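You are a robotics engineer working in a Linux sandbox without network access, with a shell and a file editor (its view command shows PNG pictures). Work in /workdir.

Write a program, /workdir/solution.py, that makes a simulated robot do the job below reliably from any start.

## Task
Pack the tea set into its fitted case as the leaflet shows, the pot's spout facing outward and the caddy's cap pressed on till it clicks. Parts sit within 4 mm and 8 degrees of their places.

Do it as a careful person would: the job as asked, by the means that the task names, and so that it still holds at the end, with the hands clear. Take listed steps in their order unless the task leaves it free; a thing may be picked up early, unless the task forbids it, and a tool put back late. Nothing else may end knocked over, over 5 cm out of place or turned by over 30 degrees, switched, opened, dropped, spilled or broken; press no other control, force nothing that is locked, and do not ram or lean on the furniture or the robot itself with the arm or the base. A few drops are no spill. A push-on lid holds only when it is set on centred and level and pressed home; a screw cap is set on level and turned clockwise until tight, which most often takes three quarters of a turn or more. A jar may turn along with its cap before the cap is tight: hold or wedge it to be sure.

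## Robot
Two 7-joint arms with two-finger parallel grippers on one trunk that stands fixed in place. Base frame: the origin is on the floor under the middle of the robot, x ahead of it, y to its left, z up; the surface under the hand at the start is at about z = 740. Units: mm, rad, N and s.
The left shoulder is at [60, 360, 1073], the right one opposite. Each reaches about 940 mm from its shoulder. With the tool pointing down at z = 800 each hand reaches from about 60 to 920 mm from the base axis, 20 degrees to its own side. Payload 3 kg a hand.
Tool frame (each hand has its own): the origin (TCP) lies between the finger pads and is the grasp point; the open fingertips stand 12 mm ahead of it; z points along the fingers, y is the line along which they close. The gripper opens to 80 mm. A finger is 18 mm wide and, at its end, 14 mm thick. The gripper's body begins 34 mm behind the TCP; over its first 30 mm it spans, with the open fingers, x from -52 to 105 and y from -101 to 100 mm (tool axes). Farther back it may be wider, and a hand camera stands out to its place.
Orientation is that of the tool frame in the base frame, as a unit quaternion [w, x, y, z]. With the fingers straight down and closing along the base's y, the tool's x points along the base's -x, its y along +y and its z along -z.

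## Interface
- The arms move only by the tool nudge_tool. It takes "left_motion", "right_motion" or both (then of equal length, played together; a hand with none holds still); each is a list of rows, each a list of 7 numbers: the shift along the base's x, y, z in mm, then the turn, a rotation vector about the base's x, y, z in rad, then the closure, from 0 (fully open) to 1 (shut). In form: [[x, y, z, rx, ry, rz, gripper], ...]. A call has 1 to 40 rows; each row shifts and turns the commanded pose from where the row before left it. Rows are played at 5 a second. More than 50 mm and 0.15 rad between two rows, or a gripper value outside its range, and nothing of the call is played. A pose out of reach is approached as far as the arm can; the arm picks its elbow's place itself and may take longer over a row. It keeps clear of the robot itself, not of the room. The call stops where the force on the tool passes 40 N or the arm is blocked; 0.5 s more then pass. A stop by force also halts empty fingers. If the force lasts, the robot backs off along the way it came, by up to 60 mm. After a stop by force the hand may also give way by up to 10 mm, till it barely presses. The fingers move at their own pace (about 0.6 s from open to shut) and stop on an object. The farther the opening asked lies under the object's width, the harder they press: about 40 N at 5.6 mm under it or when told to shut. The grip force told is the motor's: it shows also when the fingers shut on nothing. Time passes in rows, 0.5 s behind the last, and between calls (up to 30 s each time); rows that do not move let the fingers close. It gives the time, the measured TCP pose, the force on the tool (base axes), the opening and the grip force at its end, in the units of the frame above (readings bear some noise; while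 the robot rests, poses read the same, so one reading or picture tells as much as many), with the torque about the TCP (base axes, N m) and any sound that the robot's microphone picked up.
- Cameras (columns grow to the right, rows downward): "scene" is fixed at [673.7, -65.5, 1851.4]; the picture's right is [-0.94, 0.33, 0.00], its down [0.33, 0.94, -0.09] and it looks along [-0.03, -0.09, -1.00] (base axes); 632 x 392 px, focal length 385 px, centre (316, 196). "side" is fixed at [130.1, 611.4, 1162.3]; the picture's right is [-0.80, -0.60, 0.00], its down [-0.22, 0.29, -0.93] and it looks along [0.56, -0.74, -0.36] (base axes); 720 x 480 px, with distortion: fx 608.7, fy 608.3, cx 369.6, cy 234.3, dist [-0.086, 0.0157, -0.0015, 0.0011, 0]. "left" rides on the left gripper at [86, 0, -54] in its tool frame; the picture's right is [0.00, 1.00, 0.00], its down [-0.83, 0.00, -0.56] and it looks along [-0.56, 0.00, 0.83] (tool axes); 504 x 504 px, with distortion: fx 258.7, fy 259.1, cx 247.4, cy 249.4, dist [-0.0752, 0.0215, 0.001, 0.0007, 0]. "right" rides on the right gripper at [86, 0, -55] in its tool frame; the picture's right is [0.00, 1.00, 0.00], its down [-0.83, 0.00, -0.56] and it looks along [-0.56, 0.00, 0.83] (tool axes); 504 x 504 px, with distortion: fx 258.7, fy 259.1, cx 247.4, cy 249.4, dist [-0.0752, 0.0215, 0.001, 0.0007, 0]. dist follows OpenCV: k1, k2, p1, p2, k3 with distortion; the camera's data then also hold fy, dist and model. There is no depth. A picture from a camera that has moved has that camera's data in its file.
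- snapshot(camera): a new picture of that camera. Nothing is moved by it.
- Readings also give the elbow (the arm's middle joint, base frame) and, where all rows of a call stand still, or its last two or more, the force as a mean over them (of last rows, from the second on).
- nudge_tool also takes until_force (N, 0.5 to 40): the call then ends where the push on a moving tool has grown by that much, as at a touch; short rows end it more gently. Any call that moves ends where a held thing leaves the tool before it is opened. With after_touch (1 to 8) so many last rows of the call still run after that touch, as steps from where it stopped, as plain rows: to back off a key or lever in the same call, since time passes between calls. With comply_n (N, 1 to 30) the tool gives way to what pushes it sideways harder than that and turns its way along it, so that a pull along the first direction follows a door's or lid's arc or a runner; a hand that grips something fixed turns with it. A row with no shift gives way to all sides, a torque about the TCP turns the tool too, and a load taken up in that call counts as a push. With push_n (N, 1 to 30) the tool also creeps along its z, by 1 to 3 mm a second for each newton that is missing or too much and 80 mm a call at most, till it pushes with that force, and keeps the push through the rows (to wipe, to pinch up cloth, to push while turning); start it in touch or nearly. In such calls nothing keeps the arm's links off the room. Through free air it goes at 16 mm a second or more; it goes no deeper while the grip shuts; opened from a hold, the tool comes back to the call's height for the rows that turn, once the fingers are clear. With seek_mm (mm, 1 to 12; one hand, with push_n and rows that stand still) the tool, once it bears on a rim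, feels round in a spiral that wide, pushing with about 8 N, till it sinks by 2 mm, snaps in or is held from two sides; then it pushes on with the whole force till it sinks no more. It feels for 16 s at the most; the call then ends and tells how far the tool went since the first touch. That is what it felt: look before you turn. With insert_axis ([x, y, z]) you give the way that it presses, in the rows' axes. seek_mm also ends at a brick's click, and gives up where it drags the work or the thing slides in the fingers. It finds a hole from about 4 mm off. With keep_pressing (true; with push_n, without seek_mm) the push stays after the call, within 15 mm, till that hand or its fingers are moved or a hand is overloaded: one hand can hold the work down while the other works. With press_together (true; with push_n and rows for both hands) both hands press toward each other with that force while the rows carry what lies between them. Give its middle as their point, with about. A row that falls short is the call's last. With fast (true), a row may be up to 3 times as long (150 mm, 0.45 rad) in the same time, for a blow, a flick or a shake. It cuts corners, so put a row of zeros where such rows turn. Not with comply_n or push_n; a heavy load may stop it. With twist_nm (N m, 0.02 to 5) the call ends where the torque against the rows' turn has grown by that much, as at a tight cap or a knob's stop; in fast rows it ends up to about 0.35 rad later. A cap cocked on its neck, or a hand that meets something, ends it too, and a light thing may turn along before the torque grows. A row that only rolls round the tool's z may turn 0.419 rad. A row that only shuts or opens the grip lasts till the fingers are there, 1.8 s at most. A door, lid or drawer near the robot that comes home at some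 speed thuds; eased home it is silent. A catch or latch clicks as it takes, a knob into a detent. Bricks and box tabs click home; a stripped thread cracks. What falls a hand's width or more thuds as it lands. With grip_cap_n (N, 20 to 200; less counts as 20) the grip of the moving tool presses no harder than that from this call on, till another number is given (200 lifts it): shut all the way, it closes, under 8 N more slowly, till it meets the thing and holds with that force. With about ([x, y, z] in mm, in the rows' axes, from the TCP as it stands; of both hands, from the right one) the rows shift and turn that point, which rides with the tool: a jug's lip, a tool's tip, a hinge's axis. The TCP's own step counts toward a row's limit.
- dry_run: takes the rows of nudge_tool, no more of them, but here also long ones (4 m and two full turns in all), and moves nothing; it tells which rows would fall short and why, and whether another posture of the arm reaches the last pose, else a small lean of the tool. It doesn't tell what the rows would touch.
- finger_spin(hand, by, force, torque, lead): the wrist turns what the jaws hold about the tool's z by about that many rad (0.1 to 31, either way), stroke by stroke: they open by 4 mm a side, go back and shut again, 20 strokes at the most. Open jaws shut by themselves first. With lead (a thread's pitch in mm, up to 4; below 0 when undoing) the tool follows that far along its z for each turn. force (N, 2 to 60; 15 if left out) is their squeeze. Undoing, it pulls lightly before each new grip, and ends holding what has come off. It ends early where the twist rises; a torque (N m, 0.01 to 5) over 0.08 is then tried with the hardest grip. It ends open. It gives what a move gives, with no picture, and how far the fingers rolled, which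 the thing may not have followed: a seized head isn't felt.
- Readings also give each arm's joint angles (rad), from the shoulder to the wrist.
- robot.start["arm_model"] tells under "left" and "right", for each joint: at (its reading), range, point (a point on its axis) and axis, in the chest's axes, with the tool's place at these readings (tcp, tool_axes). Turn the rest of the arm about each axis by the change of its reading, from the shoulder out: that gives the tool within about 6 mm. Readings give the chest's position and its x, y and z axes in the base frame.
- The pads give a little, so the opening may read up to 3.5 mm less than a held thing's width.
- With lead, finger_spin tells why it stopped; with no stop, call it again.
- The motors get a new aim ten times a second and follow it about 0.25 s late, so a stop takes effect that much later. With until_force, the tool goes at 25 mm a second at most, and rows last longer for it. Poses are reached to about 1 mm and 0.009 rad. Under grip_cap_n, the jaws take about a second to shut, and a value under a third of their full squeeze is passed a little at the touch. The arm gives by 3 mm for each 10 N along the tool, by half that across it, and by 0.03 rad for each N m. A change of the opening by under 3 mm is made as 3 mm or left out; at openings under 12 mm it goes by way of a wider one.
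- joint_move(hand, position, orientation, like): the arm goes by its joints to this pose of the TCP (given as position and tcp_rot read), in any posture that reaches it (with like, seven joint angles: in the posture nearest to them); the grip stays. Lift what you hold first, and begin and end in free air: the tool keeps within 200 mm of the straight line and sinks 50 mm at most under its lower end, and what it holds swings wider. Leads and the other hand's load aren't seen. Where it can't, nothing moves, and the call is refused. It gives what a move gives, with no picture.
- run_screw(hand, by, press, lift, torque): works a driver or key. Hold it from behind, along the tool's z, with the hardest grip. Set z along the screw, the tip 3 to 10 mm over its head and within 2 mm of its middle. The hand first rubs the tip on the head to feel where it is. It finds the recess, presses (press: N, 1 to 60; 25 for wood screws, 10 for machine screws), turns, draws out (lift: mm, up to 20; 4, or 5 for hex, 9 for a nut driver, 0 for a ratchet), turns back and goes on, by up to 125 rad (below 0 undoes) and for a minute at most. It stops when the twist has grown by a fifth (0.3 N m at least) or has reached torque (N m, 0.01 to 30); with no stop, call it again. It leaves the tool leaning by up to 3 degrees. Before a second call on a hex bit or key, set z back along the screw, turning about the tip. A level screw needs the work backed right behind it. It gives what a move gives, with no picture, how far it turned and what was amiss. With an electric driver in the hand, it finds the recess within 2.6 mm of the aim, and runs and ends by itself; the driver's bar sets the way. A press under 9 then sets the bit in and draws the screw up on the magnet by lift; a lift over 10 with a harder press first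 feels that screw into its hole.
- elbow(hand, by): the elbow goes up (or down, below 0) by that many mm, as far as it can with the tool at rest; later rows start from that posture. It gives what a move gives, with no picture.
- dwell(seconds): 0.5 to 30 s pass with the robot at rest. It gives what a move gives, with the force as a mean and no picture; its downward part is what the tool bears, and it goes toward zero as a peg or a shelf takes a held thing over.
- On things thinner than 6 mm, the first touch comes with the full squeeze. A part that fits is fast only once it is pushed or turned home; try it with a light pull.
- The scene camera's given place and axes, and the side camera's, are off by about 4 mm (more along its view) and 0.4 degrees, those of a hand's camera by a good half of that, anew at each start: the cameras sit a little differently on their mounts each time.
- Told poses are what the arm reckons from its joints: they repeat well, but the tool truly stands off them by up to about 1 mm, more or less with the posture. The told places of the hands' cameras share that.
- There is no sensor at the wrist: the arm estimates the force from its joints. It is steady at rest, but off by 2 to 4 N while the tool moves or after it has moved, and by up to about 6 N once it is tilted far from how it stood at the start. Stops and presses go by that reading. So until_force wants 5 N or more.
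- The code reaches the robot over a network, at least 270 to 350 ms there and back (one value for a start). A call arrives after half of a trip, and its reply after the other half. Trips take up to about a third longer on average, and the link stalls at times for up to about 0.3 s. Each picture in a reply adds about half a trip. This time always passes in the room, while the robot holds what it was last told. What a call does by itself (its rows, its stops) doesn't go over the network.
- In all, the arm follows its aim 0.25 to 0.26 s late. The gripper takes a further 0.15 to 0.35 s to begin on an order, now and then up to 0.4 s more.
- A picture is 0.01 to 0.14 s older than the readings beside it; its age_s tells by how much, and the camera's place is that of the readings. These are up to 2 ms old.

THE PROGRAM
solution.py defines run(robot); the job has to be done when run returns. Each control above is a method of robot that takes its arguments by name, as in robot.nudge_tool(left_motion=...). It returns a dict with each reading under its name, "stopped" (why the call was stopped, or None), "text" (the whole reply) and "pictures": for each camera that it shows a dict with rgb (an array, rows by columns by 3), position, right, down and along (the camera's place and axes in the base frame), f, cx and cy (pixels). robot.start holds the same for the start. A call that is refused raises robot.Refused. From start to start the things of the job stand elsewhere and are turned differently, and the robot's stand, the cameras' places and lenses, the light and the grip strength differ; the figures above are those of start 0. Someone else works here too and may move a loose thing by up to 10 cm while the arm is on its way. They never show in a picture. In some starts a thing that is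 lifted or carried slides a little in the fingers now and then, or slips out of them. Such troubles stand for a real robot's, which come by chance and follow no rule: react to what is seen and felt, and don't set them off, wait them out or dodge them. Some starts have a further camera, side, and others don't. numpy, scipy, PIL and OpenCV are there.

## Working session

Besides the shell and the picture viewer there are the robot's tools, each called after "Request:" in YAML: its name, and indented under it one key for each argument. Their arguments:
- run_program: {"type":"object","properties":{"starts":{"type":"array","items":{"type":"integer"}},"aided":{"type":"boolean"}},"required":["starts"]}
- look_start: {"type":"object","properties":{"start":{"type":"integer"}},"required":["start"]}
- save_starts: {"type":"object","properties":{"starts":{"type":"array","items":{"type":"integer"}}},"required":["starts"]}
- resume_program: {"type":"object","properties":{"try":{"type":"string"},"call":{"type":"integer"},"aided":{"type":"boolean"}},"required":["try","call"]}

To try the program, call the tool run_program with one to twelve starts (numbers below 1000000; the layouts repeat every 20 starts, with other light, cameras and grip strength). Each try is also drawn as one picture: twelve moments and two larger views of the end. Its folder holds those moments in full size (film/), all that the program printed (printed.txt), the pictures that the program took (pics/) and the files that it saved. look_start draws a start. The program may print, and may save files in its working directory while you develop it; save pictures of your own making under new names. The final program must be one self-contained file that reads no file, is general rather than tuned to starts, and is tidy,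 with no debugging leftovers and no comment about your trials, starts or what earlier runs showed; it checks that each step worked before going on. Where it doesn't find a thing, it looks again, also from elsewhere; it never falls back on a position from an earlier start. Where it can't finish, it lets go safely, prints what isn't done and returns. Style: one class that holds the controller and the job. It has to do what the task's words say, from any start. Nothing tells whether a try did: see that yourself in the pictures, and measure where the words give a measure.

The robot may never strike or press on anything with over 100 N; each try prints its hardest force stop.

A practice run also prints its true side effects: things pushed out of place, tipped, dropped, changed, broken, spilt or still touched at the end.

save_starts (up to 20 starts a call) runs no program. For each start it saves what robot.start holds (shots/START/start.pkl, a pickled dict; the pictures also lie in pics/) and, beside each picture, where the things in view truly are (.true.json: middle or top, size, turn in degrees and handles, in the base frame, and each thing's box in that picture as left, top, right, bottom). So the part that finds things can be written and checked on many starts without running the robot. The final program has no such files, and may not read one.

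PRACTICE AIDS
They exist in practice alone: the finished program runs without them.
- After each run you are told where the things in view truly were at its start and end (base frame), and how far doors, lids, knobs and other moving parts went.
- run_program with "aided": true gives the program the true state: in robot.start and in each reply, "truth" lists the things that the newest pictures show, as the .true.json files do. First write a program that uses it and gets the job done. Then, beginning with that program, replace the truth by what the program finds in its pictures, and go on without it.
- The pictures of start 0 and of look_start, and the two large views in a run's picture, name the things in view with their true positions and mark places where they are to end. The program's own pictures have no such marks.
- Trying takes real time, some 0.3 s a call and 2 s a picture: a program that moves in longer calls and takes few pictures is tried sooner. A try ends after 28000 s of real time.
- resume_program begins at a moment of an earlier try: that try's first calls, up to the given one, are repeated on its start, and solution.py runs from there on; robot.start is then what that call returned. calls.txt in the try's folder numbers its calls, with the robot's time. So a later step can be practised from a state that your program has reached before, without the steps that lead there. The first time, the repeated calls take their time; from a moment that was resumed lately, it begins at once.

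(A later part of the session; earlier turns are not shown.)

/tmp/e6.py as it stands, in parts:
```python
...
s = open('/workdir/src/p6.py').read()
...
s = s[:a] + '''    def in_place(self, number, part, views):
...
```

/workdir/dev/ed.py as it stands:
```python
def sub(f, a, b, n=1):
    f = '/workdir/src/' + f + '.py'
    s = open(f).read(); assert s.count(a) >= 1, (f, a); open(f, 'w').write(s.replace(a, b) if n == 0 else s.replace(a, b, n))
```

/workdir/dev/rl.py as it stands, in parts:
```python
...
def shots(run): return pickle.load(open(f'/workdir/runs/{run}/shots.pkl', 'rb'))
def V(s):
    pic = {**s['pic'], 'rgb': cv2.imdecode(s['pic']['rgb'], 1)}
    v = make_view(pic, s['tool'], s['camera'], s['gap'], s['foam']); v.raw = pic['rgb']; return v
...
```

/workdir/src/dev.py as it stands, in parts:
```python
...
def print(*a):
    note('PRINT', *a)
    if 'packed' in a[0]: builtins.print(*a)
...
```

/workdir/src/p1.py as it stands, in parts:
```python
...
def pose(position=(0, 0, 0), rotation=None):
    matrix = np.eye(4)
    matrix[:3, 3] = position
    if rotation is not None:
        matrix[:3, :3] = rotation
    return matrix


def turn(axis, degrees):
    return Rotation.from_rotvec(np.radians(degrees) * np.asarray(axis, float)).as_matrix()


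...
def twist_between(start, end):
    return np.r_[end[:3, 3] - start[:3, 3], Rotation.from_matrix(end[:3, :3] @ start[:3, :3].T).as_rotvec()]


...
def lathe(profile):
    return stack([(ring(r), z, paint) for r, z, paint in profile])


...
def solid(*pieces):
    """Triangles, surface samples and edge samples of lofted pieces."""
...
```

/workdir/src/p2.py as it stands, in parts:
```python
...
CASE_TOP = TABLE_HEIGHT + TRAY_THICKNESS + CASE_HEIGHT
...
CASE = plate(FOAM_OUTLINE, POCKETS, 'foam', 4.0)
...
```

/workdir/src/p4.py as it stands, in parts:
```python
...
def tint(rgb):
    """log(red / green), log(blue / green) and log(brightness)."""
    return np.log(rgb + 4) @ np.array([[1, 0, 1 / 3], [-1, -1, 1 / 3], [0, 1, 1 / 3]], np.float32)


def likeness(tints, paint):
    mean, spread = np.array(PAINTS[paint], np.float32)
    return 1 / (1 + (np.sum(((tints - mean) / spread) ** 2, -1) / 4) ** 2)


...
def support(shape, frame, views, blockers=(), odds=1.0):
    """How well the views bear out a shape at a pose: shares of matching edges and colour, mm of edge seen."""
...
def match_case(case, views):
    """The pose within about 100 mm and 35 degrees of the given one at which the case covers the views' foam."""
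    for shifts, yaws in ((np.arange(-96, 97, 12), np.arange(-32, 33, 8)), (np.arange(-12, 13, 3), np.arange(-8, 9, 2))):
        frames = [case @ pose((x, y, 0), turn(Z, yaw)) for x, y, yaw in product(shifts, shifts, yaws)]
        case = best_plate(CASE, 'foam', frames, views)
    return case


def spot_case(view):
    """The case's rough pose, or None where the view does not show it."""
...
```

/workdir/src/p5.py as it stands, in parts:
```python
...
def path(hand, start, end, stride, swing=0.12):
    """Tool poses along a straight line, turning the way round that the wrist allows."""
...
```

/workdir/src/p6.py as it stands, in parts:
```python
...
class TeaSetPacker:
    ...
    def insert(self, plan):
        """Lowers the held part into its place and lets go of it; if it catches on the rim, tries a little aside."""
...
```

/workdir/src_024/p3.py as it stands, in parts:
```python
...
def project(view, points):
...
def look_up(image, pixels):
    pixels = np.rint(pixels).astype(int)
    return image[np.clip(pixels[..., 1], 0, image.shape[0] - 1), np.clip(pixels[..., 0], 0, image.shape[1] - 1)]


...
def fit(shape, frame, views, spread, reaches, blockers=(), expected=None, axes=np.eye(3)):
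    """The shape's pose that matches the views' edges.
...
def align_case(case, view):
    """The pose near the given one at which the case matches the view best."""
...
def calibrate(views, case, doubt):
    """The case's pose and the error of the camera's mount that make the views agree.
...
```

```bash
cd /workdir && sed -n 361,700p src/p6.py; cat src/dev.py
```

```text
                return plan
        return None

    def look_over(self, plan):
        """Views of the plan's part from above; one that has a front and a back is seen from two sides."""
        hand, hover, views = plan.hand, raised(plan.pick, 100), []
        self.opening[hand] = FULL_GAP
        heading, twist = heading_of(hand, hover)
        aside = pose(hover[:3, 3], turn(Z, heading - np.copysign(70, twist)) @ DOWN)
        if KINDS[plan.part.kind].symmetry == 1 or tilt_of(plan.part.frame) > 3:
            if clearance(aside, self.boxes(hand), self.cloud()) > 15 and self.reaches(hand, [aside, hover]):
                self.travel(hand, aside)
                views.append(self.look(hand))
        self.travel(hand, hover)
        return views + [self.look(hand)]

    def pick_up(self, plan):
        """Looks closely at the plan's part, takes it and gives the plan that was followed."""
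        hand, part = plan.hand, plan.part
        views = self.look_over(plan)
        self.check_neighbours(part, views[-1])
        if not self.study(part, views, thoroughly=True):
            self.doubt(part)
        plan = self.choose([part], [hand]) or plan
        if displacement(plan.pick, part.frame @ plan.grip.tool) > 4:
            raise RuntimeError(f'the {hand} hand has no way to move the {part.kind}')
        self.opening[hand] = plan.opening
        top = carry(part.frame, SHAPES[part.kind].corners)[:, 2].max()
        self.misses.append(plan.pick)
        self.travel(hand, raised(plan.pick, max(top + 2 * FINGERTIP - plan.pick[2, 3], 30)))
        if not self.study(part, views + [self.look(hand)]):
            self.doubt(part)
        target = part.frame @ plan.grip.tool
        self.feel(hand, raised(target, self.tool(hand)[2, 3] - target[2, 3]))
        if not self.feel(hand, target, 3) and self.tool(hand)[2, 3] > target[2, 3] + 2:
            self.lose(part, 'could not be reached round')
        view = self.look(hand)
        self.study(part, [view])
        grip = inverse(view.tool) @ part.frame
        if np.linalg.norm(carry(grip, plan.grip.tool[:3, 3])) > 5:
            raise RuntimeError(f'the {part.kind} has shifted between the fingers')
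        self.set_fingers(hand, 0)
        self.play(hand, [self.tool(hand)] * 2)
        if not -5 < self.gap(hand) - plan.grip.width < 2.5:
            self.set_fingers(hand, plan.opening)
            self.lose(part, 'was not gripped')
        self.misses.pop()
        self.loose, self.clicked = [other for other in self.loose if other is not part], False
        self.load = Record(kind=part.kind, hand=hand, grip=squared(grip, plan.grip.tool), gap=self.gap(hand))
        self.lift(hand, 24)
        return plan

    def held_part(self):
        return Record(kind=self.load.kind, frame=self.tool(self.load.hand) @ self.load.grip)

    def check_load(self, stopped):
        """Gives up the present attempt if the part has left the fingers."""
        load = self.load
        if load and ('left the tool' in stopped or self.gap(load.hand) < 0.6 * load.gap):
            part, self.load = self.held_part(), None
            self.lift(load.hand, 40)
            self.lose(part, 'slipped out of the fingers')

    def track_load(self, view):
        """Brings the held part's pose in the hand up to date; tells whether the view shows it."""
        load, shape, blockers = self.load, SHAPES[self.load.kind], [(CASE, self.bench.case)]

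        def fitted(twist, spread):
            start = view.tool @ twisted(pose(), twist) @ load.grip
            frame = fit(shape, start, [view], spread, (7, 5, 3, 2, 1.5, 1.5), blockers, axes=view.tool[:3, :3])
            return support(shape, frame, [view], blockers).edges, frame

        score, frame = fitted(np.zeros(6), (1.5, 0.3, 0.4, 0.2, 0.4, 1))
        for x, z, pitch in product((0, -5, 5), (0, 5), (0, -0.2, 0.2)):
            other = fitted(np.array([x, 0, z, 0, pitch, 0]), (5, 0.5, 4, 1, 8, 3))
            if other[0] > score + 0.06:
                score, frame = other
            if score > GOOD_SUPPORT:
                break
        if score > 0.3:
            load.grip = inverse(view.tool) @ frame
        return score > 0.3

    # -- putting down

    def tool_for(self, goal):
        """The tool pose nearest to the present one that brings the held part to the goal."""
        tools = [each @ inverse(self.load.grip) for each in spins(self.load.kind, goal, ROUND)]
        present = self.tool(self.load.hand)
        return max(tools, key=lambda tool: np.sum(tool[:3, :3] * present[:3, :3]))

    def let_go(self, play):
        """Opens the fingers a little and lifts the hand off the part, which it gives."""
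        part, hand, self.load = self.held_part(), self.load.hand, None
        self.loose.append(part)
        self.set_fingers(hand, min(max(self.gap(hand) + play, 13), FULL_GAP))
        self.play(hand, [self.tool(hand)])
        self.feel(hand, raised(self.tool(hand), 32), 5)
        return part

    def set_down(self, plan):
        """Stands the held part on a free spot."""
        hand = plan.hand
        self.misses.append(plan.place)
        self.travel(hand, raised(plan.place, 25))
        seen = self.track_load(self.look(hand))
        target = self.tool_for(plan.goal)
        self.feel(hand, raised(target, 10))
        self.feel(hand, raised(target, -1.5), 1.5)
        part = self.let_go(12)
        if not seen or tilt_of(part.frame) > 4:
            self.forget(part)

    def free_the_hands(self):
        """Stands a part that is still held on a free spot."""
        if self.load:
            hand = self.load.hand
            self.lift(hand, max(CASE_TOP + 70 - self.tool(hand)[2, 3], 1))
            grip = Record(tool=inverse(self.load.grip), width=self.load.gap)
            held = Record(hand=hand, pick=self.tool(hand), cost=0, grip=grip)
            goal = self.goal_for(self.load.kind)
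            plan = self.first_in_reach(set_down_plans([held], self.held_part(), goal, self.cloud(), self.bench))
            if not plan:
                raise RuntimeError(f'there is no free spot for the {self.load.kind}')
            self.set_down(plan)

    def line_up(self, height):
        """Brings the held part to a height over its place, by sight; gives the tool pose that seats it."""
        hand = self.load.hand
        for _ in range(5):
            view = self.look(hand)
            if not self.track_load(view):
                raise RuntimeError(f'the {self.load.kind} does not sit in the fingers as it should')
            if not self.track_case([view]):
                raise RuntimeError('the case is not where it was')
            seat = self.tool_for(self.goal())
            error = twist_between(view.tool, raised(seat, height))
            if np.linalg.norm(error[:2]) < 0.7 and abs(error[2]) < 3 and np.linalg.norm(error[3:]) < 0.015:
                break
            if np.linalg.norm(error[:2]) > 12:
                self.travel(hand, raised(seat, height + 10))
            else:
                self.feel(hand, raised(seat, height), 3)
        return seat

    def tipping(self):
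        """How far the held part's z has swung since it was last seen."""
        before = self.held_part().frame[:3, 2]
        self.track_load(self.look(self.load.hand))
        return self.held_part().frame[:3, 2] - before

    def insert(self, plan):
        """Lowers the held part into its place and lets go of it; if it catches on the rim, tries a little aside."""
        hand, step = plan.hand, STEPS[self.due()]
        self.travel(hand, raised(plan.place, step.depth + 14))
        shift = np.zeros(3)
        for probe in (0 * X, X, -X, Y, -Y, 0 * X):
            seat = pose(shift) @ self.line_up(step.depth + 4)
            drop, cost = letting_go(seat, self.load.gap + 1, self.cloud(), self.bench, 8)
            if cost == np.inf:
                raise RuntimeError(f'the {step.kind} has slid too far to be put in')
            self.feel(hand, raised(seat, step.depth + 1.5), 1.5)
            self.feel(hand, raised(seat, drop + 1), 2)
            left = self.tool(hand)[2, 3] - seat[2, 3]
            down = left < drop + 3 or step.kind == 'cap' and left < step.depth - 4
            tipping = self.tipping() if step.kind in BARS or not down else np.zeros(3)
            if np.linalg.norm(tipping) > 0.04:
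                shift = shift + 1.5 * unit(tipping * [1, 1, 0])
            elif down:
                break
            else:
                shift = probe
            self.slide(hand, raised(seat, step.depth + 4), 6)
        else:
            raise RuntimeError(f'the {step.kind} does not go into its place')
        if step.kind == 'cap':
            self.press(hand)
            self.feel(hand, raised(seat, 0.5), 2)
        return self.let_go(RELEASE)

    def press(self, hand):
        """Presses down from a touch, ever harder and giving way sideways, till the cap clicks; then eases off."""
        depth, at_touch = 0, self.force(hand)
        while not self.clicked and depth < 26 and self.force(hand)[2] < HARDEST_PRESS:
            aside = SIDEWAYS_GIVE * (self.force(hand) - at_touch)[:2]
            if not self.play(hand, [pose((*aside, -1)) @ self.tool(hand)]):
                return
            depth += 1
        self.lift(hand, depth)

    def press_with_fingertips(self, hand, cap):
        """Presses on the middle of a cap that lies on the caddy."""
        top = carry(cap.frame, 2 * SHAPES['cap'].middle)
        touching = pose(top + FINGERTIP * Z, turn(Z, heading_of(hand, self.tool(hand))[0]) @ DOWN)
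        self.set_fingers(hand, 16)
        self.travel(hand, raised(touching, 14))
        self.feel(hand, raised(touching, -6), 1.5)
        self.press(hand)
        self.lift(hand, 60, 12)

    # -- checking

    def anchor(self, views):
        """Tracks the case and corrects each view's camera by it, so that the views agree about what it holds."""
        if not self.track_case(views):
            return False
        for view in views:
            seen = fit(CASE, self.bench.case, [view], (3, 3, 2, 0.3, 0.3, 0.5), (5, 4, 2, 1.5), self.blockers()[:-1])
            view.camera = self.bench.case @ inverse(seen) @ view.camera
        return True

    def in_place(self, number, part, views):
        """Fits a part to views of a step's place; tells whether they show it there and how well it sits."""
        goal = max(spins(part.kind, self.goal(number), ROUND), key=lambda each: np.sum(each * part.frame))
        seen, frame = fit_at_goal(part.kind, goal, views, self.blockers(part))
        middle = pose(SHAPES[part.kind].middle * Z)
        error = twist_between(goal @ middle, frame @ middle)
        twins = [other for other in self.parts(part) if other.kind == part.kind]
        shown = seen.edges > 0.49 and all(np.linalg.norm(other.frame[:3, 3] - frame[:3, 3]) > 4 for other in twins)
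        centred = np.linalg.norm(error[:2]) < 3.2 and np.degrees(np.linalg.norm(error[3:])) < 7
        level = part.kind not in BARS or abs(frame[2, 0]) < 0.05
        return Record(frame=frame, seen=seen, shown=shown, centred=centred,
                      right=centred and level and np.linalg.norm(error[:3]) < 3.5)

    def accept(self, hand, part):
        """Counts a part that was let go as packed if it is seen to sit in its place."""
        self.opening[hand] = FULL_GAP
        self.lift(hand, 45, 15)
        views = [self.look(hand)]
        if KINDS[part.kind].symmetry == 1:
            views += self.close_views(hand, middle_of(part))
        self.anchor(views)
        verdict = self.in_place(self.due(), part, views)
        if not verdict.shown:
            self.lose(part, 'is not seen in its place')
        self.finish_step(hand, part, verdict)

    def check_place(self, hand, part):
        """Looks whether a part that was lost near its place has come to lie in it."""
        views = self.close_views(hand, carry(self.goal(), SHAPES[part.kind].middle))
        self.anchor(views)
        verdict = self.in_place(self.due(), part, views)
        if verdict.shown and verdict.seen.score > 0.35:
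            self.loose.append(part)
            self.finish_step(hand, part, verdict)

    def finish_step(self, hand, part, verdict):
        part.frame, done = verdict.frame, verdict.right
        if part.kind == 'cap':
            if verdict.centred and not self.clicked:
                self.press_with_fingertips(hand, part)
            done = self.clicked
        if not done:
            raise RuntimeError(f'the {part.kind} does not sit right')
        self.loose = [other for other in self.loose if other is not part]
        self.packed[self.due()], self.misses = part, []
        self.inspection_due |= self.handled and (part.kind == 'cap' or self.due() is None)

    def inspect(self):
        """Looks whether the packed parts that lie uppermost still sit right; those that don't are due again."""
        halves = [carry(self.bench.case, (0, y, 10)) for y in (-70, 70)]
        views = [view for point in halves for view in self.close_views(self.nearest_hand(point), point)]
        if not self.anchor(views):
            raise RuntimeError('the case is not where it was')
        places = {number: self.goal(number)[:2, 3] for number in self.packed}
        for number, place in places.items():
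            part = self.packed[number]
            covered = any(later > number and np.linalg.norm(other - place) < 10 for later, other in places.items())
            if not covered and part.kind != 'cap':
                verdict = self.in_place(number, part, [views[k] for k in best_views(views, middle_of(part), 3)])
                if not (verdict.shown and verdict.right):
                    print(f'The {part.kind} no longer sits right.')
                    self.lost.append(self.packed.pop(number))
        self.handled = self.inspection_due = False

    # -- the job

    def pack_next(self):
        """Moves a part for the next step of the leaflet, or first one that lies on the case."""
        parts = ([part for part in self.loose if depth_in_case(self.bench, [middle_of(part)])[0] > -10]
                 or [part for part in self.loose if part.kind == STEPS[self.due()].kind])
        if not parts:
            raise RuntimeError(f'the {STEPS[self.due()].kind} was not found')
        plan = self.choose(parts)
        if not plan:
            self.lose(parts[0], 'can not be moved from where it seems to lie')
        self.handled = True
        plan = self.pick_up(plan)
        if plan.direct:
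            self.accept(plan.hand, self.insert(plan))
        else:
            self.set_down(plan)

    def advance(self):
        """Does whatever has to come next."""
        if not self.stock_taken:
            self.take_stock()
        self.free_the_hands()
        if self.inspection_due:
            self.inspect()
        if self.due() is not None and (self.lost or STEPS[self.due()].kind in self.missing()):
            self.find_missing()
        if self.due() is not None and not self.inspection_due:
            self.pack_next()

    def put_down_here(self):
        """Lowers a part that is still held till it touches something, and lets go of it."""
        if self.load:
            hand, lowest = self.load.hand, carry(self.held_part().frame, SHAPES[self.load.kind].corners)[:, 2].min()
            self.feel(hand, raised(self.tool(hand), TABLE_HEIGHT - lowest), 3)
            self.let_go(12)

    def attempt(self, action, *arguments):
        try:
            action(*arguments)
        except (RuntimeError, self.robot.Refused) as trouble:
            print(f'Setback: {trouble}.')

    def run(self):
        most, attempts = 0, 0
        while (self.due() is not None or self.inspection_due) and attempts < ATTEMPTS:
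            self.attempt(self.advance)
            attempts = 0 if len(self.packed) > most else attempts + 1
            most = max(most, len(self.packed))
        self.attempt(self.free_the_hands)
        self.attempt(self.put_down_here)
        for hand in SIDES:
            self.attempt(self.park, hand)
        left = [step.kind for number, step in enumerate(STEPS) if number not in self.packed]
        if left:
            print(f'Not packed: {", ".join(left)}.')
        else:
            print('The tea set is packed' + (', but the last look at it failed.' if self.inspection_due else '.'))


def run(robot):
    TeaSetPacker(robot).run()


# ==== dev only
import pickle, time, traceback, builtins, sys
np.set_printoptions(precision=1, suppress=True, linewidth=200)
LOG = open('log.txt', 'w'); SHOTS = []; STATE = Record(me=None, truth=None, calls=0)
def note(*a): builtins.print('%6.1f' % (STATE.me.reading['time_s'] if STATE.me else 0), *a, file=LOG, flush=True)
def print(*a):
    note('PRINT', *a)
    if 'packed' in a[0]: builtins.print(*a)
def tw(t): return t * [1, 1, 1, 57.3, 57.3, 57.3]
def pf(f): return '%s t%.1f y%.0f' % (f[:3, 3], tilt_of(f), np.degrees(np.arctan2(f[1, 0], f[0, 0])))
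class Spy:
    def __init__(s, r): s.r = r; s.start = r.start; s.Refused = r.Refused
    def __getattr__(s, name):
        def call(**k):
            out = getattr(s.r, name)(**k); STATE.calls += 1
            if out.get('truth'): STATE.truth = out['truth']
            if name == 'dry_run' and 'short' in out['text']: note('   dry', out['text'][:150])
            if name in ('nudge_tool', 'dwell'):
                h = 'left' if 'left_motion' in k else 'right'
                extra = [l for l in out['text'].split('\n') if l and not l.startswith(('left_', 'right_', 'chest', 'time_s', 'truth')) and 'joints allow' not in l and 'stops so far' not in l]
                if out['stopped'] or extra: note('   stop', STATE.calls, h, out['stopped'], out[h + '_position'], out[h + '_wrist_force'], 'gap', out[h + '_finger_gap'], [e[:160] for e in extra if str(out['stopped'])[:20] not in e])
            return out
        return call
def truth_of(kind, frame):
    if not STATE.truth: return ''
    m = carry(frame, SHAPES[kind].middle * Z); T = [t for t in STATE.truth if t['name'].endswith(kind)]
    if not T: return ''
    t = min(T, key=lambda t: np.linalg.norm(m - t['centre'])); return '| truth d%s t%s y%s' % (m - t['centre'], t['tilt'], t['yaw'])
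def wrap(name, after=None, before=None):
    f = getattr(TeaSetPacker, name)
    def g(self, *a, **k):
        STATE.me = self
        if before: before(self, *a)
        r = f(self, *a, **k)
        if after: after(self, r, *a)
        return r
    setattr(TeaSetPacker, name, g)
def keep(self, v, hand, pic):
    SHOTS.append(dict(pic={**pic, 'rgb': cv2.imencode('.png', pic['rgb'])[1]}, tool=v.tool, camera=v.camera, gap=self.gap(hand), foam=v.foam, t=self.reading['time_s'], hand=hand, call=STATE.calls,
        parts=[(p.kind, p.frame) for p in self.parts()], load=self.load and (self.load.kind, self.load.grip), bench=self.bench and dict(vars(self.bench)), packed=len(self.packed), truth=STATE.truth))
    v.n = len(SHOTS) - 1
wrap('view_of', keep)
wrap('search_table', lambda s, r, v: note('found', ' '.join('%s%.2f' % (p.kind[:3], p.support.score) for p in s.loose if hasattr(p, 'support')), 'missing', s.missing()))
wrap('search_near', lambda s, r, p: note('  near', p, '#%d' % (len(SHOTS) - 1), s.missing()))
wrap('press', lambda s, r, h: note('  pressed', s.clicked, s.reading[h + '_wrist_force']))
wrap('find_missing', lambda s, r: note('refound', [(p.kind, pf(p.frame), round(float(p.support.score), 2), truth_of(p.kind, p.frame)) for p in s.loose[-1:] if hasattr(p, 'support')], s.missing()))
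wrap('choose', lambda s, p, *a: p and note('plan', len(s.packed), p.part.kind, p.hand, 'direct' if p.direct else 'RELAY %s' % p.goal[:3, 3], 'c%.1f' % p.cost, 'lean %.0f %.0f' % (angle_between(p.pick[:3, 2], -Z), angle_between(p.place[:3, 2], -Z)), 'tilt %.0f %.0f' % (tilt_of(p.part.frame), tilt_of(p.goal)), 'w%.0f' % p.grip.width, 'open %.0f' % p.opening, 'head %.0f %.0f' % (heading_of(p.hand, p.pick)[0], heading_of(p.hand, p.place)[0]), 'call', STATE.calls))
wrap('set_fingers', lambda s, r, h, o: o == 0 and note('  gap', s.gap(h)))
wrap('study', lambda s, r, p, v: note('  study #%d' % v[-1].n, r, pf(p.frame), 's%(score).2f e%(edges).2f' % vars(support(SHAPES[p.kind], p.frame, v[-1:], s.blockers(p))), truth_of(p.kind, p.frame)))
def b_load(s, v): STATE.grip = s.load.grip
wrap('track_load', lambda s, r, v: note('  load #%d' % v.n, tw(twist_between(STATE.grip, s.load.grip)), 'e%.2f' % support(SHAPES[s.load.kind], v.tool @ s.load.grip, [v]).edges, 'gap', s.gap(s.load.hand), 'err', tw(twist_between(v.tool, s.tool_for(s.goal())))), b_load)
wrap('arm_room', lambda s, r, h, k: note('  armroom %.0f sink %.0f' % (r, k), np.degrees(s.reading[h + '_joint angles'])))
wrap('tipping', lambda s, r: note('  tipping', 57.3 * r))
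def b_case(s, v): STATE.case = s.bench.case
wrap('track_case', lambda s, r, v: note('  case #%d' % v[0].n, r, tw(twist_between(STATE.case, s.bench.case))), b_case)
wrap('let_go', None, lambda s, p: note('  release', tw(twist_between(s.tool_for(s.goal()), s.tool(s.load.hand))), s.reading[s.load.hand + '_wrist_force'], 'call', STATE.calls))
wrap('in_place', lambda s, r, n, p, v: note('  inplace #%d' % v[0].n, n, r.shown, r.right, 'e%.2f c%.2f s%.2f mm%.0f' % (r.seen.edges, r.seen.colour, r.seen.score, r.seen.seen), pf(inverse(s.bench.case) @ r.frame)))
wrap('finish_step', lambda s, r, h, p, v: note('PACKED', len(s.packed), p.kind, pf(inverse(s.bench.case) @ p.frame), truth_of(p.kind, p.frame), 'cpu %.0f' % time.process_time()))
STATES = {}
class Enough(Exception): pass
def b_advance(s):
    if len(STATES) >= STOP: raise Enough
    STATES[STATE.calls] = pickle.dumps({k: v for k, v in vars(s).items() if k not in ('robot', 'reading')}); note('-- attempt at call', STATE.calls, *[np.rint(np.degrees(s.reading[h + '_joint angles'])).astype(int) for h in SIDES])
wrap('advance', None, b_advance)
_travel = TeaSetPacker.travel
def stress_travel(self, hand, target):
    key = self.due()
    if self.load and STRESS and key not in STATE.stressed and np.linalg.norm((target - self.tool(hand))[:2, 3]) > 60:
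        STATE.stressed.add(key)
        if STATE.rng.random() < STRESS and self.load.kind in STRESS_KINDS:
            poses = route(hand, self.tool(hand), target, self.boxes(hand), self.cloud(), self.bench, 30)
            rows = self.rows(hand, poses)[-40:] if len(poses) <= 40 else None
            if rows:
                k = max(int(len(rows) * STATE.rng.uniform(0.3, 1.0)) - 2, 1)
                for r in rows[k:]: r[6] = float(1 - min(self.gap(hand) + 12, 80) / 80)
                self.reading = self.robot.nudge_tool(**{hand + '_motion': rows[:k + 4] + [[0] * 6 + [rows[-1][6]]] * 2})
                note('DROP', self.load.kind, self.tool(hand)[:3, 3], 'row', k, 'of', len(rows), 'case', carry(inverse(self.bench.case), self.tool(hand)[:3, 3]))
                self.check_load('left the tool')
    return _travel(self, hand, target)
TeaSetPacker.travel = stress_travel
def run(robot):
    STATE.stressed = set(); STATE.rng = np.random.default_rng(int(abs(robot.start['left_position'][0]) * 10))
    try:
        if robot.start['time_s'] > 1:
            me = TeaSetPacker.__new__(TeaSetPacker); me.robot, me.reading = Spy(robot), robot.start
            vars(me).update(dict(doubts=[], misses=[], handled=True, offset={h: np.zeros(3) for h in SIDES}), **pickle.loads(RESUME)); STATE.calls = RESUME_CALL; STATE.stressed.add(me.due())
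        else:
            me = TeaSetPacker(Spy(robot))
        me.run()
    except Enough:
        pass
    except BaseException:
        note(traceback.format_exc()); raise
    finally:
        pickle.dump(SHOTS, open('shots.pkl', 'wb')); pickle.dump(STATES, open('states.pkl', 'wb'))
```

```bash
cd /workdir && cat dev/rl.py dev/ed.py dev/sum.sh dev/cal.py; ls runs | tail -30; ls dev; ls shots | head -30; df -h . | tail -1
```

```text
import sys, pickle; sys.path.insert(0, '/workdir/dev')
import numpy as np, cv2
src = ''.join(open(f'/workdir/src/p{i}.py').read() for i in range(1, 6))
exec(src)
np.set_printoptions(precision=1, suppress=True, linewidth=200)
def shots(run): return pickle.load(open(f'/workdir/runs/{run}/shots.pkl', 'rb'))
def V(s):
    pic = {**s['pic'], 'rgb': cv2.imdecode(s['pic']['rgb'], 1)}
    v = make_view(pic, s['tool'], s['camera'], s['gap'], s['foam']); v.raw = pic['rgb']; return v
def B(s): return Record(**s['bench'])
def P(s): return [Record(kind=k, frame=f) for k, f in s['parts']]
def pf(f): return '%s t%.1f y%.0f' % (f[:3, 3], tilt_of(f), np.degrees(np.arctan2(f[1, 0], f[0, 0])))
def draw(s, extra=(), known=True, zoom=1, crop=None, gain=1.0):
    v = V(s); img = cv2.resize(np.clip(v.raw[..., ::-1] * gain, 0, 255).astype(np.uint8), None, fx=zoom, fy=zoom, interpolation=cv2.INTER_CUBIC)
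    items = [(SHAPES[k], f, (0, 255, 0)) for k, f in s['parts']] if known else []
    if known and s['load']: items.append((SHAPES[s['load'][0]], s['tool'] @ s['load'][1], (255, 255, 0)))
    items += [(SHAPES[k] if isinstance(k, str) else k, f, (255, 0, 255)) for k, f in extra]
    for sh, f, c in items:
        n, w = edges_in_sight(v, sh, f, ())
        for p in project(v, carry(f, sh.points[n])): cv2.circle(img, tuple(np.rint((p + .5) * zoom - .5).astype(int).tolist()), 0 if zoom < 2 else 1, c, -1)
    if crop is not None:
        c = np.rint(project(v, np.array(crop[0], float)) * zoom).astype(int); h = int(crop[1] * zoom)
        img = cv2.copyMakeBorder(img, h, h, h, h, 0); c = np.clip(c, 0, 504 * zoom).astype(int); img = img[c[1]:c[1] + 2 * h, c[0]:c[0] + 2 * h]
    return img
def mosaic(imgs, cols=3, name='a', labels=None):
    imgs = [i.copy() for i in imgs]
    for i, l in zip(imgs, labels or []): cv2.putText(i, str(l), (4, 16), 0, 0.55, (0, 255, 255), 2)
    while len(imgs) % cols: imgs.append(imgs[0] * 0)
    cv2.imwrite(f'/workdir/view/{name}.jpg', np.vstack([np.hstack(imgs[i:i + cols]) for i in range(0, len(imgs), cols)]), [1, 88])
def track(S, name):
    last = None
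    for i, s in enumerate(S):
        T = [(t['centre'], t['tilt']) for t in s['truth'] or [] if t['name'].endswith(name)]
        if T and T != last: print('  #%d t%.0f call %d' % (i, s['t'], s['call']), T); last = T
def sub(f, a, b, n=1):
    f = '/workdir/src/' + f + '.py'
    s = open(f).read(); assert s.count(a) >= 1, (f, a); open(f, 'w').write(s.replace(a, b) if n == 0 else s.replace(a, b, n))
#!/bin/bash
# summary of troubles in runs with prefix $1
for d in /workdir/runs/$1_start*; do
  echo "== $(basename $d) $(grep -c PACKED $d/log.txt) packed, $(grep -c RELAY $d/log.txt) relay plans, $(grep PACKED $d/log.txt | tail -1 | grep -o 'cpu.*')"
  grep -E "PRINT|Traceback|Error|missing \['" $d/log.txt | grep -v "is packed" | cut -c1-${2:-130} | sed 's/PRINT Setback: //'
done
exec(open('/workdir/dev/rl.py').read())
import glob
for d in sorted(sum((glob.glob(f'/workdir/runs/{p}_start*') for p in sys.argv[1:]), [])):
    L=[l for l in open(d+'/log.txt')]; hand=None; E={'left':[],'right':[]}
    for l in L:
        if ' plan ' in l: hand='left' if ' left ' in l else 'right'
        if 'study' in l and 'truth d' in l: E[hand].append([float(x) for x in l.split('truth d[')[1].split(']')[0].split()])
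    print(d.split('/')[-1],*[(h,np.mean(e,0),np.std(e,0)) for h,e in E.items() if e])
015_start9
016_start1
016_start10
016_start14
016_start17
016_start2
016_start4
016_start7
016_start8
017_start14
018_start14
019_start14
020_start14
021_start17
022_start17
023_start8
024_start8
025_start0
025_start1
025_start10
025_start11
025_start12
025_start13
025_start15
025_start16
025_start17
025_start18
025_start19
025_start4
026_start4
SRC.py
base.py
cache24.pkl
cache25.pkl
cache26.pkl
cache27.pkl
cache28.pkl
cache29.pkl
cache30.pkl
cache34.pkl
cal.py
cal1.pkl
cal1.py
cal2.py
cal3.py
cam.py
col.pkl
core.py
data.py
ed.py
exp4.py
found.py
found26.pkl
found29.pkl
hops.py
lineup.py
lineup2.py
m.py
m2.py
o1
o2
pot.py
pot2.py
pot3.py
potviews.pkl
press_head.py
r4.sh
refit.py
reg.py
replay_inplace.py
rl.py
slips.py
sum.sh
t1.py
t10.py
t2.py
t3.py
t4.py
t5.py
t6.py
t7.py
t8.py
t9.py
t_relay.py
0
1
10
11
12
13
14
15
16
17
18
19
2
3
4
5
6
7
8
9
/dev/vda        252G  6.1G   76G   8% /
```

```bash
cd /workdir && head -12 runs/025_start19/log.txt | cut -c1-200; cat > dev/c1.py <<'EOF'
exec(open('/workdir/dev/rl.py').read())
import glob, time
for d in sorted(glob.glob('/workdir/runs/025_start*')) + sorted(glob.glob('/workdir/runs/016_start*')):
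    S = shots(d.split('/')[-1]); s = S[0]; v = V(s)
    truth = next(x for x in S if x['bench'] and x['parts'])['bench']['case']
    points = np.array(list(product(np.arange(250, 1000, 5), np.arange(-600, 600, 5), [CASE_TOP])))
    foam = look_up(likeness(tint(v.rgb) - v.foam, 'foam') * v.free, project(v, points)) > 0.5
    t = time.time()
    m = match_case(pose(np.median(points[foam], 0)), [v])
    c = fit(CASE, m, [v], (20, 20, 1, 1e-4, 1e-4, 5), (6, 6, 4, 3, 2, 2))
    a = align_case(c, v)
    tw = lambda f: twist_between(truth, f) * [1, 1, 1, 57.3, 57.3, 57.3]
    print(d.split('/')[-1], foam.sum(), 'match', tw(m)[[0,1,5]], 'fit', tw(c)[[0,1,2,5]], 'e%.2f' % support(CASE, c, [v]).edges, 'align', tw(a), 'e%.2f' % support(CASE, a, [v]).edges, '%.1fs' % (time.time() - t))
EOF
python3 dev/c1.py
```

```text
   0.0 -- attempt at call 0
  26.0 PRINT Setback: the right camera does not show the case clearly.
  26.0 -- attempt at call 16
 121.2 found cup0.69 cup0.68 cup0.70 cup0.72 jug0.76 lid0.80 pot0.66 cap0.78 cad0.79 sau0.68 sau0.77 sau0.84 sau0.65 sie0.66 bru0.67 inf0.63 ton0.70 missing []
 154.6 plan 0 caddy right direct c1.6 lean 0 0 tilt 0 0 w44 open 60 head 39 45 call 82
 158.0   study #34 True [ 509.6 -424.6  748. ] t0.0 y-29 s0.81 e0.84 | truth d[ 0.6 -1.6 -0.9] t0 y-109.0
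 158.0 plan 0 caddy right direct c1.6 lean 0 0 tilt 0 0 w44 open 60 head 46 45 call 85
 166.0   study #35 True [ 509.8 -424.4  747.9] t0.1 y-27 s0.84 e0.87 | truth d[ 0.8 -1.5 -1.1] t0 y-109.0
 171.8   study #36 True [ 509.6 -424.6  748.1] t0.1 y-27 s0.83 e0.86 | truth d[ 0.6 -1.6 -0.8] t0 y-109.0
 174.3   gap 43.2
 181.4   load #37 [-0.7 -0.8 -0.1 -0.1 -0.7 -0.1] e0.91 gap 43.2 err [ -0.8   0.1 -42.   -0.7   0.5  -0.4]
 181.4   case #37 True [ 0.5 -0.7 -0.3  0.  -0.  -0. ]
025_start0 1625 match [-2.  -5.6  0.1] fit [ 1.3 -1.6 -1.8  0.1] e0.88 align [ 1.6 -1.6 -2.2 -0.2  0.1  0. ] e0.88 0.3s
025_start1 1630 match [-1.8 -5.2 -0. ] fit [-0.8 -2.3 -0.6  0. ] e0.82 align [-0.8 -2.4 -0.4  0.1  0.3  0.1] e0.82 0.7s
025_start10 1461 match [ 0.3 -6.9  0.1] fit [ 0.3 -1.1 -1.8 -0. ] e0.82 align [ 0.4 -1.1 -2.   0.1  0.  -0. ] e0.82 0.8s
025_start11 1771 match [-4.  -4.1  0.2] fit [-2.2 -2.9  1.7  0.1] e0.90 align [-2.3 -2.7  2.1 -0.3  0.2  0. ] e0.90 0.2s
025_start12 1540 match [-2.3 -5.8  2.1] fit [-1.5  0.1 -2.2  0.2] e0.86 align [-1.5  0.2 -2.2 -0.2  0.3  0.1] e0.86 0.3s
025_start13 1849 match [-5.8 -2.   0.1] fit [-3.5 -2.5  0.8  0.2] e0.84 align [-3.5 -2.2  1.2 -0.4  0.4  0.1] e0.85 0.3s
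025_start15 1735 match [ 1.  -2.2 -0.2] fit [ 2.6 -1.1  0.9 -0. ] e0.91 align [ 2.3 -1.1  1.3 -0.1  0.2 -0.1] e0.91 0.2s
025_start16 1610 match [-1.  -3.5  0.2] fit [-1.3 -0.2 -0.9  0. ] e0.81 align [-1.2 -0.3 -0.9  0.1  0.1  0. ] e0.81 0.8s
025_start17 1588 match [-0.1 -4.2  2.1] fit [ 0.7  1.4 -1.3  0.1] e0.87 align [ 0.7  1.4 -1.3 -0.   0.2  0.1] e0.88 0.2s
025_start18 1818 match [-4.5 -5.6 -0. ] fit [0.1 0.9 0.5 0.1] e0.77 align [-0.4  0.8  1.3  0.2  0.7  0.2] e0.81 0.8s
025_start19 1688 match [-14.8 -10.1  -1.8] fit [-14.8  -3.9   3.   -0.3] e0.38 align [-0.3 -2.  -4.8 -0.3  0.  -0.2] e0.82 0.9s
025_start4 1734 match [-5.5 -2.7 -1.9] fit [-2.9  1.5 -0.2 -0.1] e0.86 align [-2.9  1.6  0.  -0.1  0.2 -0.1] e0.86 0.2s
016_start1 1596 match [-1.7 -7.1 -2. ] fit [-0.7 -2.4 -0.4  0. ] e0.82 align [-0.6 -2.5 -0.3  0.1  0.3  0.1] e0.83 0.9s
016_start10 1451 match [-7.8 -6.8 -3.9] fit [-4.2 -2.2 -0.7 -1.9] e0.41 align [ 0.1 -1.1 -3.   0.2  0.2 -0.1] e0.83 0.8s
016_start14 1682 match [-0.3 -5.5 -1.8] fit [ 0.6 -0.  -0.5  0.1] e0.86 align [ 0.6  0.2 -0.5 -0.3  0.   0. ] e0.87 0.2s
016_start17 1594 match [-5.9 -4.1 -4. ] fit [-1.6  1.  -0.5 -1.3] e0.48 align [ 1.   1.6 -1.5 -0.1  0.2  0.1] e0.87 0.2s
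016_start2 1436 match [-3.  -3.   0.1] fit [-1.  -0.4 -0.1  0.2] e0.88 align [-1.  -0.4 -0.   0.1 -0.   0.3] e0.88 0.3s
016_start4 1742 match [-11.3  -2.   -3.9] fit [-8.7  1.1  0.6 -2.8] e0.38 align [-3.1  1.8 -0.6 -0.1  0.2 -0.2] e0.87 0.2s
016_start7 1497 match [-2.6 -5.7  1.9] fit [-2.1  0.4 -2.3 -0.2] e0.84 align [-2.   0.4 -2.4 -0.1  0.2 -0.2] e0.85 0.8s
016_start8 1642 match [ 2.1 -1.4 -0. ] fit [ 2.1 -0.4  0.8  0.2] e0.80 align [ 1.8 -0.5  1.5 -0.1  0.4  0.1] e0.81 0.8s
```

```bash
cd /workdir && cat > /tmp/e.py <<'EOF'
import sys; sys.path.insert(0, '/workdir/dev')
from ed import sub
sub('p3', '''    for shift in product((0, 9, -9), (0, 5, -5), (0, 5, -5)):
        frame = fit(CASE, pose(shift[::-1]) @ case, [view], (8, 8, 8, 0.5, 0.5, 1), (5, 4, 3, 2, 1.5, 1))
''', '''    for shift in sorted(product(range(-12, 13, 6), range(-12, 13, 6), (-9, 0, 9)), key=np.linalg.norm):
        frame = fit(CASE, pose(shift) @ case, [view], (8, 8, 8, 0.5, 0.5, 2), (5, 4, 3, 2, 1.5, 1))
''')
sub('p3', "        if edges > 0.85:\n", "        if edges > 0.8:\n")
sub('p4', '''    case = fit(CASE, case, [view], (20, 20, 1, 1e-4, 1e-4, 5), (6, 6, 4, 3, 2, 2))
    return case if support(CASE, align_case(case, view), [view]).edges > 0.45 else None
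''', '''    case = align_case(fit(CASE, case, [view], (20, 20, 1, 1e-4, 1e-4, 5), (6, 6, 4, 3, 2, 2)), view)
    level = pose((*case[:2, 3], CASE_TOP), turn(Z, np.degrees(np.arctan2(case[1, 0], case[0, 0]))))
    return level if support(CASE, case, [view]).edges > 0.55 else None
''')
sub('p2', '''    'lid': solid(lathe([(0, 0, 'clay'), (14.8, 0, 'clay'), (14.5, 6.7, 'clay'), (20.8, 6.7, 'clay'), (21.2, 9.1, 'clay'),
                        (5.9, 12.9, 'clay'), (6.6, 22.6, 'clay'), (3.8, 23.7, 'clay'), (0, 24.2, 'clay')])),
''', '''    'lid': solid(lathe([(0, 0, 'clay'), (14.8, 0, 'clay'), (14.5, 6.7, 'clay'), (20.8, 6.7, 'clay'),
                        (21.2, 9.1, 'clay'), (5.9, 12.9, 'clay'), (6.6, 22.6, 'clay'), (3.8, 23.7, 'clay'),
                        (0, 24.2, 'clay')])),
''')
EOF
python3 /tmp/e.py; awk 'length > 120 {print FILENAME": "FNR}' src/p[1-6].py
cat > dev/c2.py <<'EOF'
exec(open('/workdir/dev/rl.py').read())
import glob, time
for d in sum((sorted(glob.glob(f'/workdir/runs/{p}_start*')) for p in sys.argv[1:]), []):
    S = shots(d.split('/')[-1]); t = time.time()
    truth = next(x for x in S if x['bench'] and x['parts'])['bench']['case']
    tw = lambda f: (twist_between(truth, f) * [1, 1, 1, 57.3, 57.3, 57.3])[[0, 1, 2, 5]]
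    case = spot_case(V(S[0])); out = [d.split('/')[-1], tw(case)]
    first_left = next(i for i, s in enumerate(S) if s['hand'] == 'left')
    for i, doubt in ((1, (100, 100, 1)), (first_left, (1, 1, 0.7))):
        views = [V(s) for s in S[i:i + 4]]
        case, err = calibrate(views, case, doubt)
        out += [tw(case), twist_between(pose(), err)[:3], ' '.join('%.2f' % support(CASE, case, [v]).edges for v in views), '|']
    print(*out, '%.0fs' % (time.time() - t))
EOF
python3 dev/c2.py 025 016
```

```text
025_start0 [ 1.6 -1.6  2.1  0. ] [-0.9 -0.5  2.2  0. ] [ 0.2 -0.6 -5.1] 0.94 0.92 0.93 0.93 | [-0.1 -0.1  2.2 -0.1] [ 0.2 -0.  -0.2] 0.85 0.89 0.85 0.89 | 1s
025_start1 [-0.8 -2.5 -0.5  0.1] [ 0.3 -0.6 -0.2  0. ] [ 1.2 -0.4  0. ] 0.89 0.87 0.89 0.87 | [ 0.  0.  0. -0.] [0.2 1.9 1.3] 0.91 0.88 0.89 0.90 | 1s
025_start10 [ 0.4 -1.1  1.1 -0. ] [ 0.5  0.9  1.1 -0. ] [ 1.8  1.4 -3. ] 0.89 0.87 0.89 0.87 | [ 0.   0.   1.4 -0. ] [ 3.3 -0.3 -0.8] 0.91 0.87 0.90 0.90 | 1s
025_start11 [-2.3 -2.7 -2.1  0. ] [ 0.1 -0.1 -1.7  0. ] [0.8 0.  4.3] 0.94 0.88 0.93 0.93 | [-0.  -0.  -1.8  0. ] [ 0.9  0.6 -1.8] 0.94 0.90 0.92 0.93 | 1s
025_start12 [-1.5  0.2  1.9  0.1] [-0.3 -0.5  1.8  0.1] [-0.9  2.1 -3.3] 0.92 0.86 0.91 0.90 | [ 0.   0.   1.9 -0. ] [ 0.7 -0.7 -2.9] 0.82 0.81 0.83 0.82 | 1s
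025_start13 [-3.5 -2.2 -1.2  0.1] [ 0.3 -0.3 -1.1  0.1] [-0.2  0.2  3. ] 0.90 0.88 0.90 0.89 | [-0.  -0.  -0.9  0. ] [ 2.2 -0.7 -0.5] 0.93 0.93 0.92 0.92 | 1s
025_start15 [ 2.3 -1.1 -1.2 -0.1] [ 1.  -1.1 -1.3 -0. ] [-0.1 -1.8  1.3] 0.95 0.90 0.94 0.94 | [-0.  0. -1.  0.] [ 1.1 -2.9 -3. ] 0.83 0.81 0.82 0.83 | 1s
025_start16 [-1.2 -0.3 -0.2  0. ] [-0.7  0.8 -0.1  0.1] [ 0.7  0.6 -0.8] 0.89 0.88 0.91 0.88 | [ 0.  -0.   0.3 -0. ] [ 0.1 -2.1  1.8] 0.89 0.82 0.87 0.87 | 1s
025_start17 [0.7 1.4 1.  0.1] [ 0.7 -0.2  0.9  0. ] [-2.  -0.4 -2.5] 0.91 0.87 0.92 0.90 | [ 0.  -0.   1.1 -0. ] [ 0.2  0.8 -0. ] 0.88 0.88 0.86 0.88 | 1s
025_start18 [-0.4  0.7 -0.9  0.2] [ 0.4 -0.8 -0.9  0.1] [ 0.  -0.3  1.2] 0.88 0.84 0.89 0.87 | [-0.  -0.  -0.7  0. ] [-0.  -0.4 -1.9] 0.91 0.87 0.90 0.90 | 1s
025_start19 [-0.3 -2.   0.1 -0.2] [-0.2  0.3 -0.3 -0.1] [ 0.9  1.6 -4.9] 0.88 0.87 0.89 0.87 | [0.  0.  0.1 0. ] [-0.2  0.   0.8] 0.86 0.86 0.85 0.87 | 1s
025_start4 [-2.9  1.6 -0.6 -0.1] [ 0.1  0.9 -0.5 -0. ] [-1.4  2.1  1.5] 0.91 0.88 0.91 0.90 | [-0.  -0.  -0.2  0. ] [ 0.5 -3.6 -2.4] 0.91 0.88 0.90 0.90 | 1s
016_start1 [-0.6 -2.5 -0.5  0.1] [ 0.6 -0.6 -0.2  0. ] [ 1.2 -0.4  0.1] 0.89 0.87 0.89 0.87 | [-0.  0.  0.  0.] [0.3 1.7 1.3] 0.91 0.88 0.89 0.91 | 1s
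016_start10 [ 0.  -1.1  0.3 -0.1] [ 0.6  1.   0.4 -0. ] [ 1.6  1.6 -3.1] 0.88 0.84 0.90 0.86 | [-0.   0.   0.5  0. ] [ 3.2 -0.1 -0.8] 0.91 0.87 0.90 0.91 | 1s
016_start14 [ 0.6  0.2 -0.2  0. ] [-0.3  0.9 -0.2  0.1] [-0.1  0.  -0.8] 0.91 0.89 0.92 0.90 | [-0.   0.   0.1  0. ] [ 2.  -0.   4.3] 0.92 0.93 0.91 0.91 | 1s
016_start17 [1.  1.6 0.7 0.1] [ 0.7 -0.1  0.5  0.1] [-2.1 -0.6 -2.5] 0.91 0.87 0.92 0.89 | [-0.   0.   0.6  0. ] [-0.1  0.5  0.1] 0.88 0.88 0.87 0.88 | 1s
016_start2 [-1.  -0.4 -1.2  0.3] [ 0.3 -0.  -1.   0.1] [0.6 0.9 1.3] 0.91 0.89 0.92 0.90 | [-0.   0.  -0.5  0. ] [ 0.5 -0.3  2.4] 0.89 0.86 0.87 0.89 | 1s
016_start4 [-3.1  1.8 -1.2 -0.2] [ 0.5  0.8 -1.1 -0. ] [-1.4  2.1  1.6] 0.92 0.86 0.91 0.89 | [ 0.2 -0.2 -0.8  0. ] [ 0.4 -3.7 -2.3] 0.90 0.87 0.88 0.90 | 1s
016_start7 [-2.   0.4  1.9 -0.3] [-0.3  0.3  1.6 -0.2] [-0.2  1.9 -3.5] 0.88 0.82 0.89 0.87 | [0. 0. 2. 0.] [ 0.2 -0.5  2.6] 0.87 0.85 0.86 0.88 | 1s
016_start8 [ 1.8 -0.5 -2.2  0.2] [ 0.3  0.7 -1.9  0.1] [ 0.9 -2.8  1.6] 0.87 0.84 0.87 0.86 | [-0.   0.  -1.4  0. ] [-1.1 -1.1 -1.2] 0.91 0.90 0.89 0.90 | 1s
```

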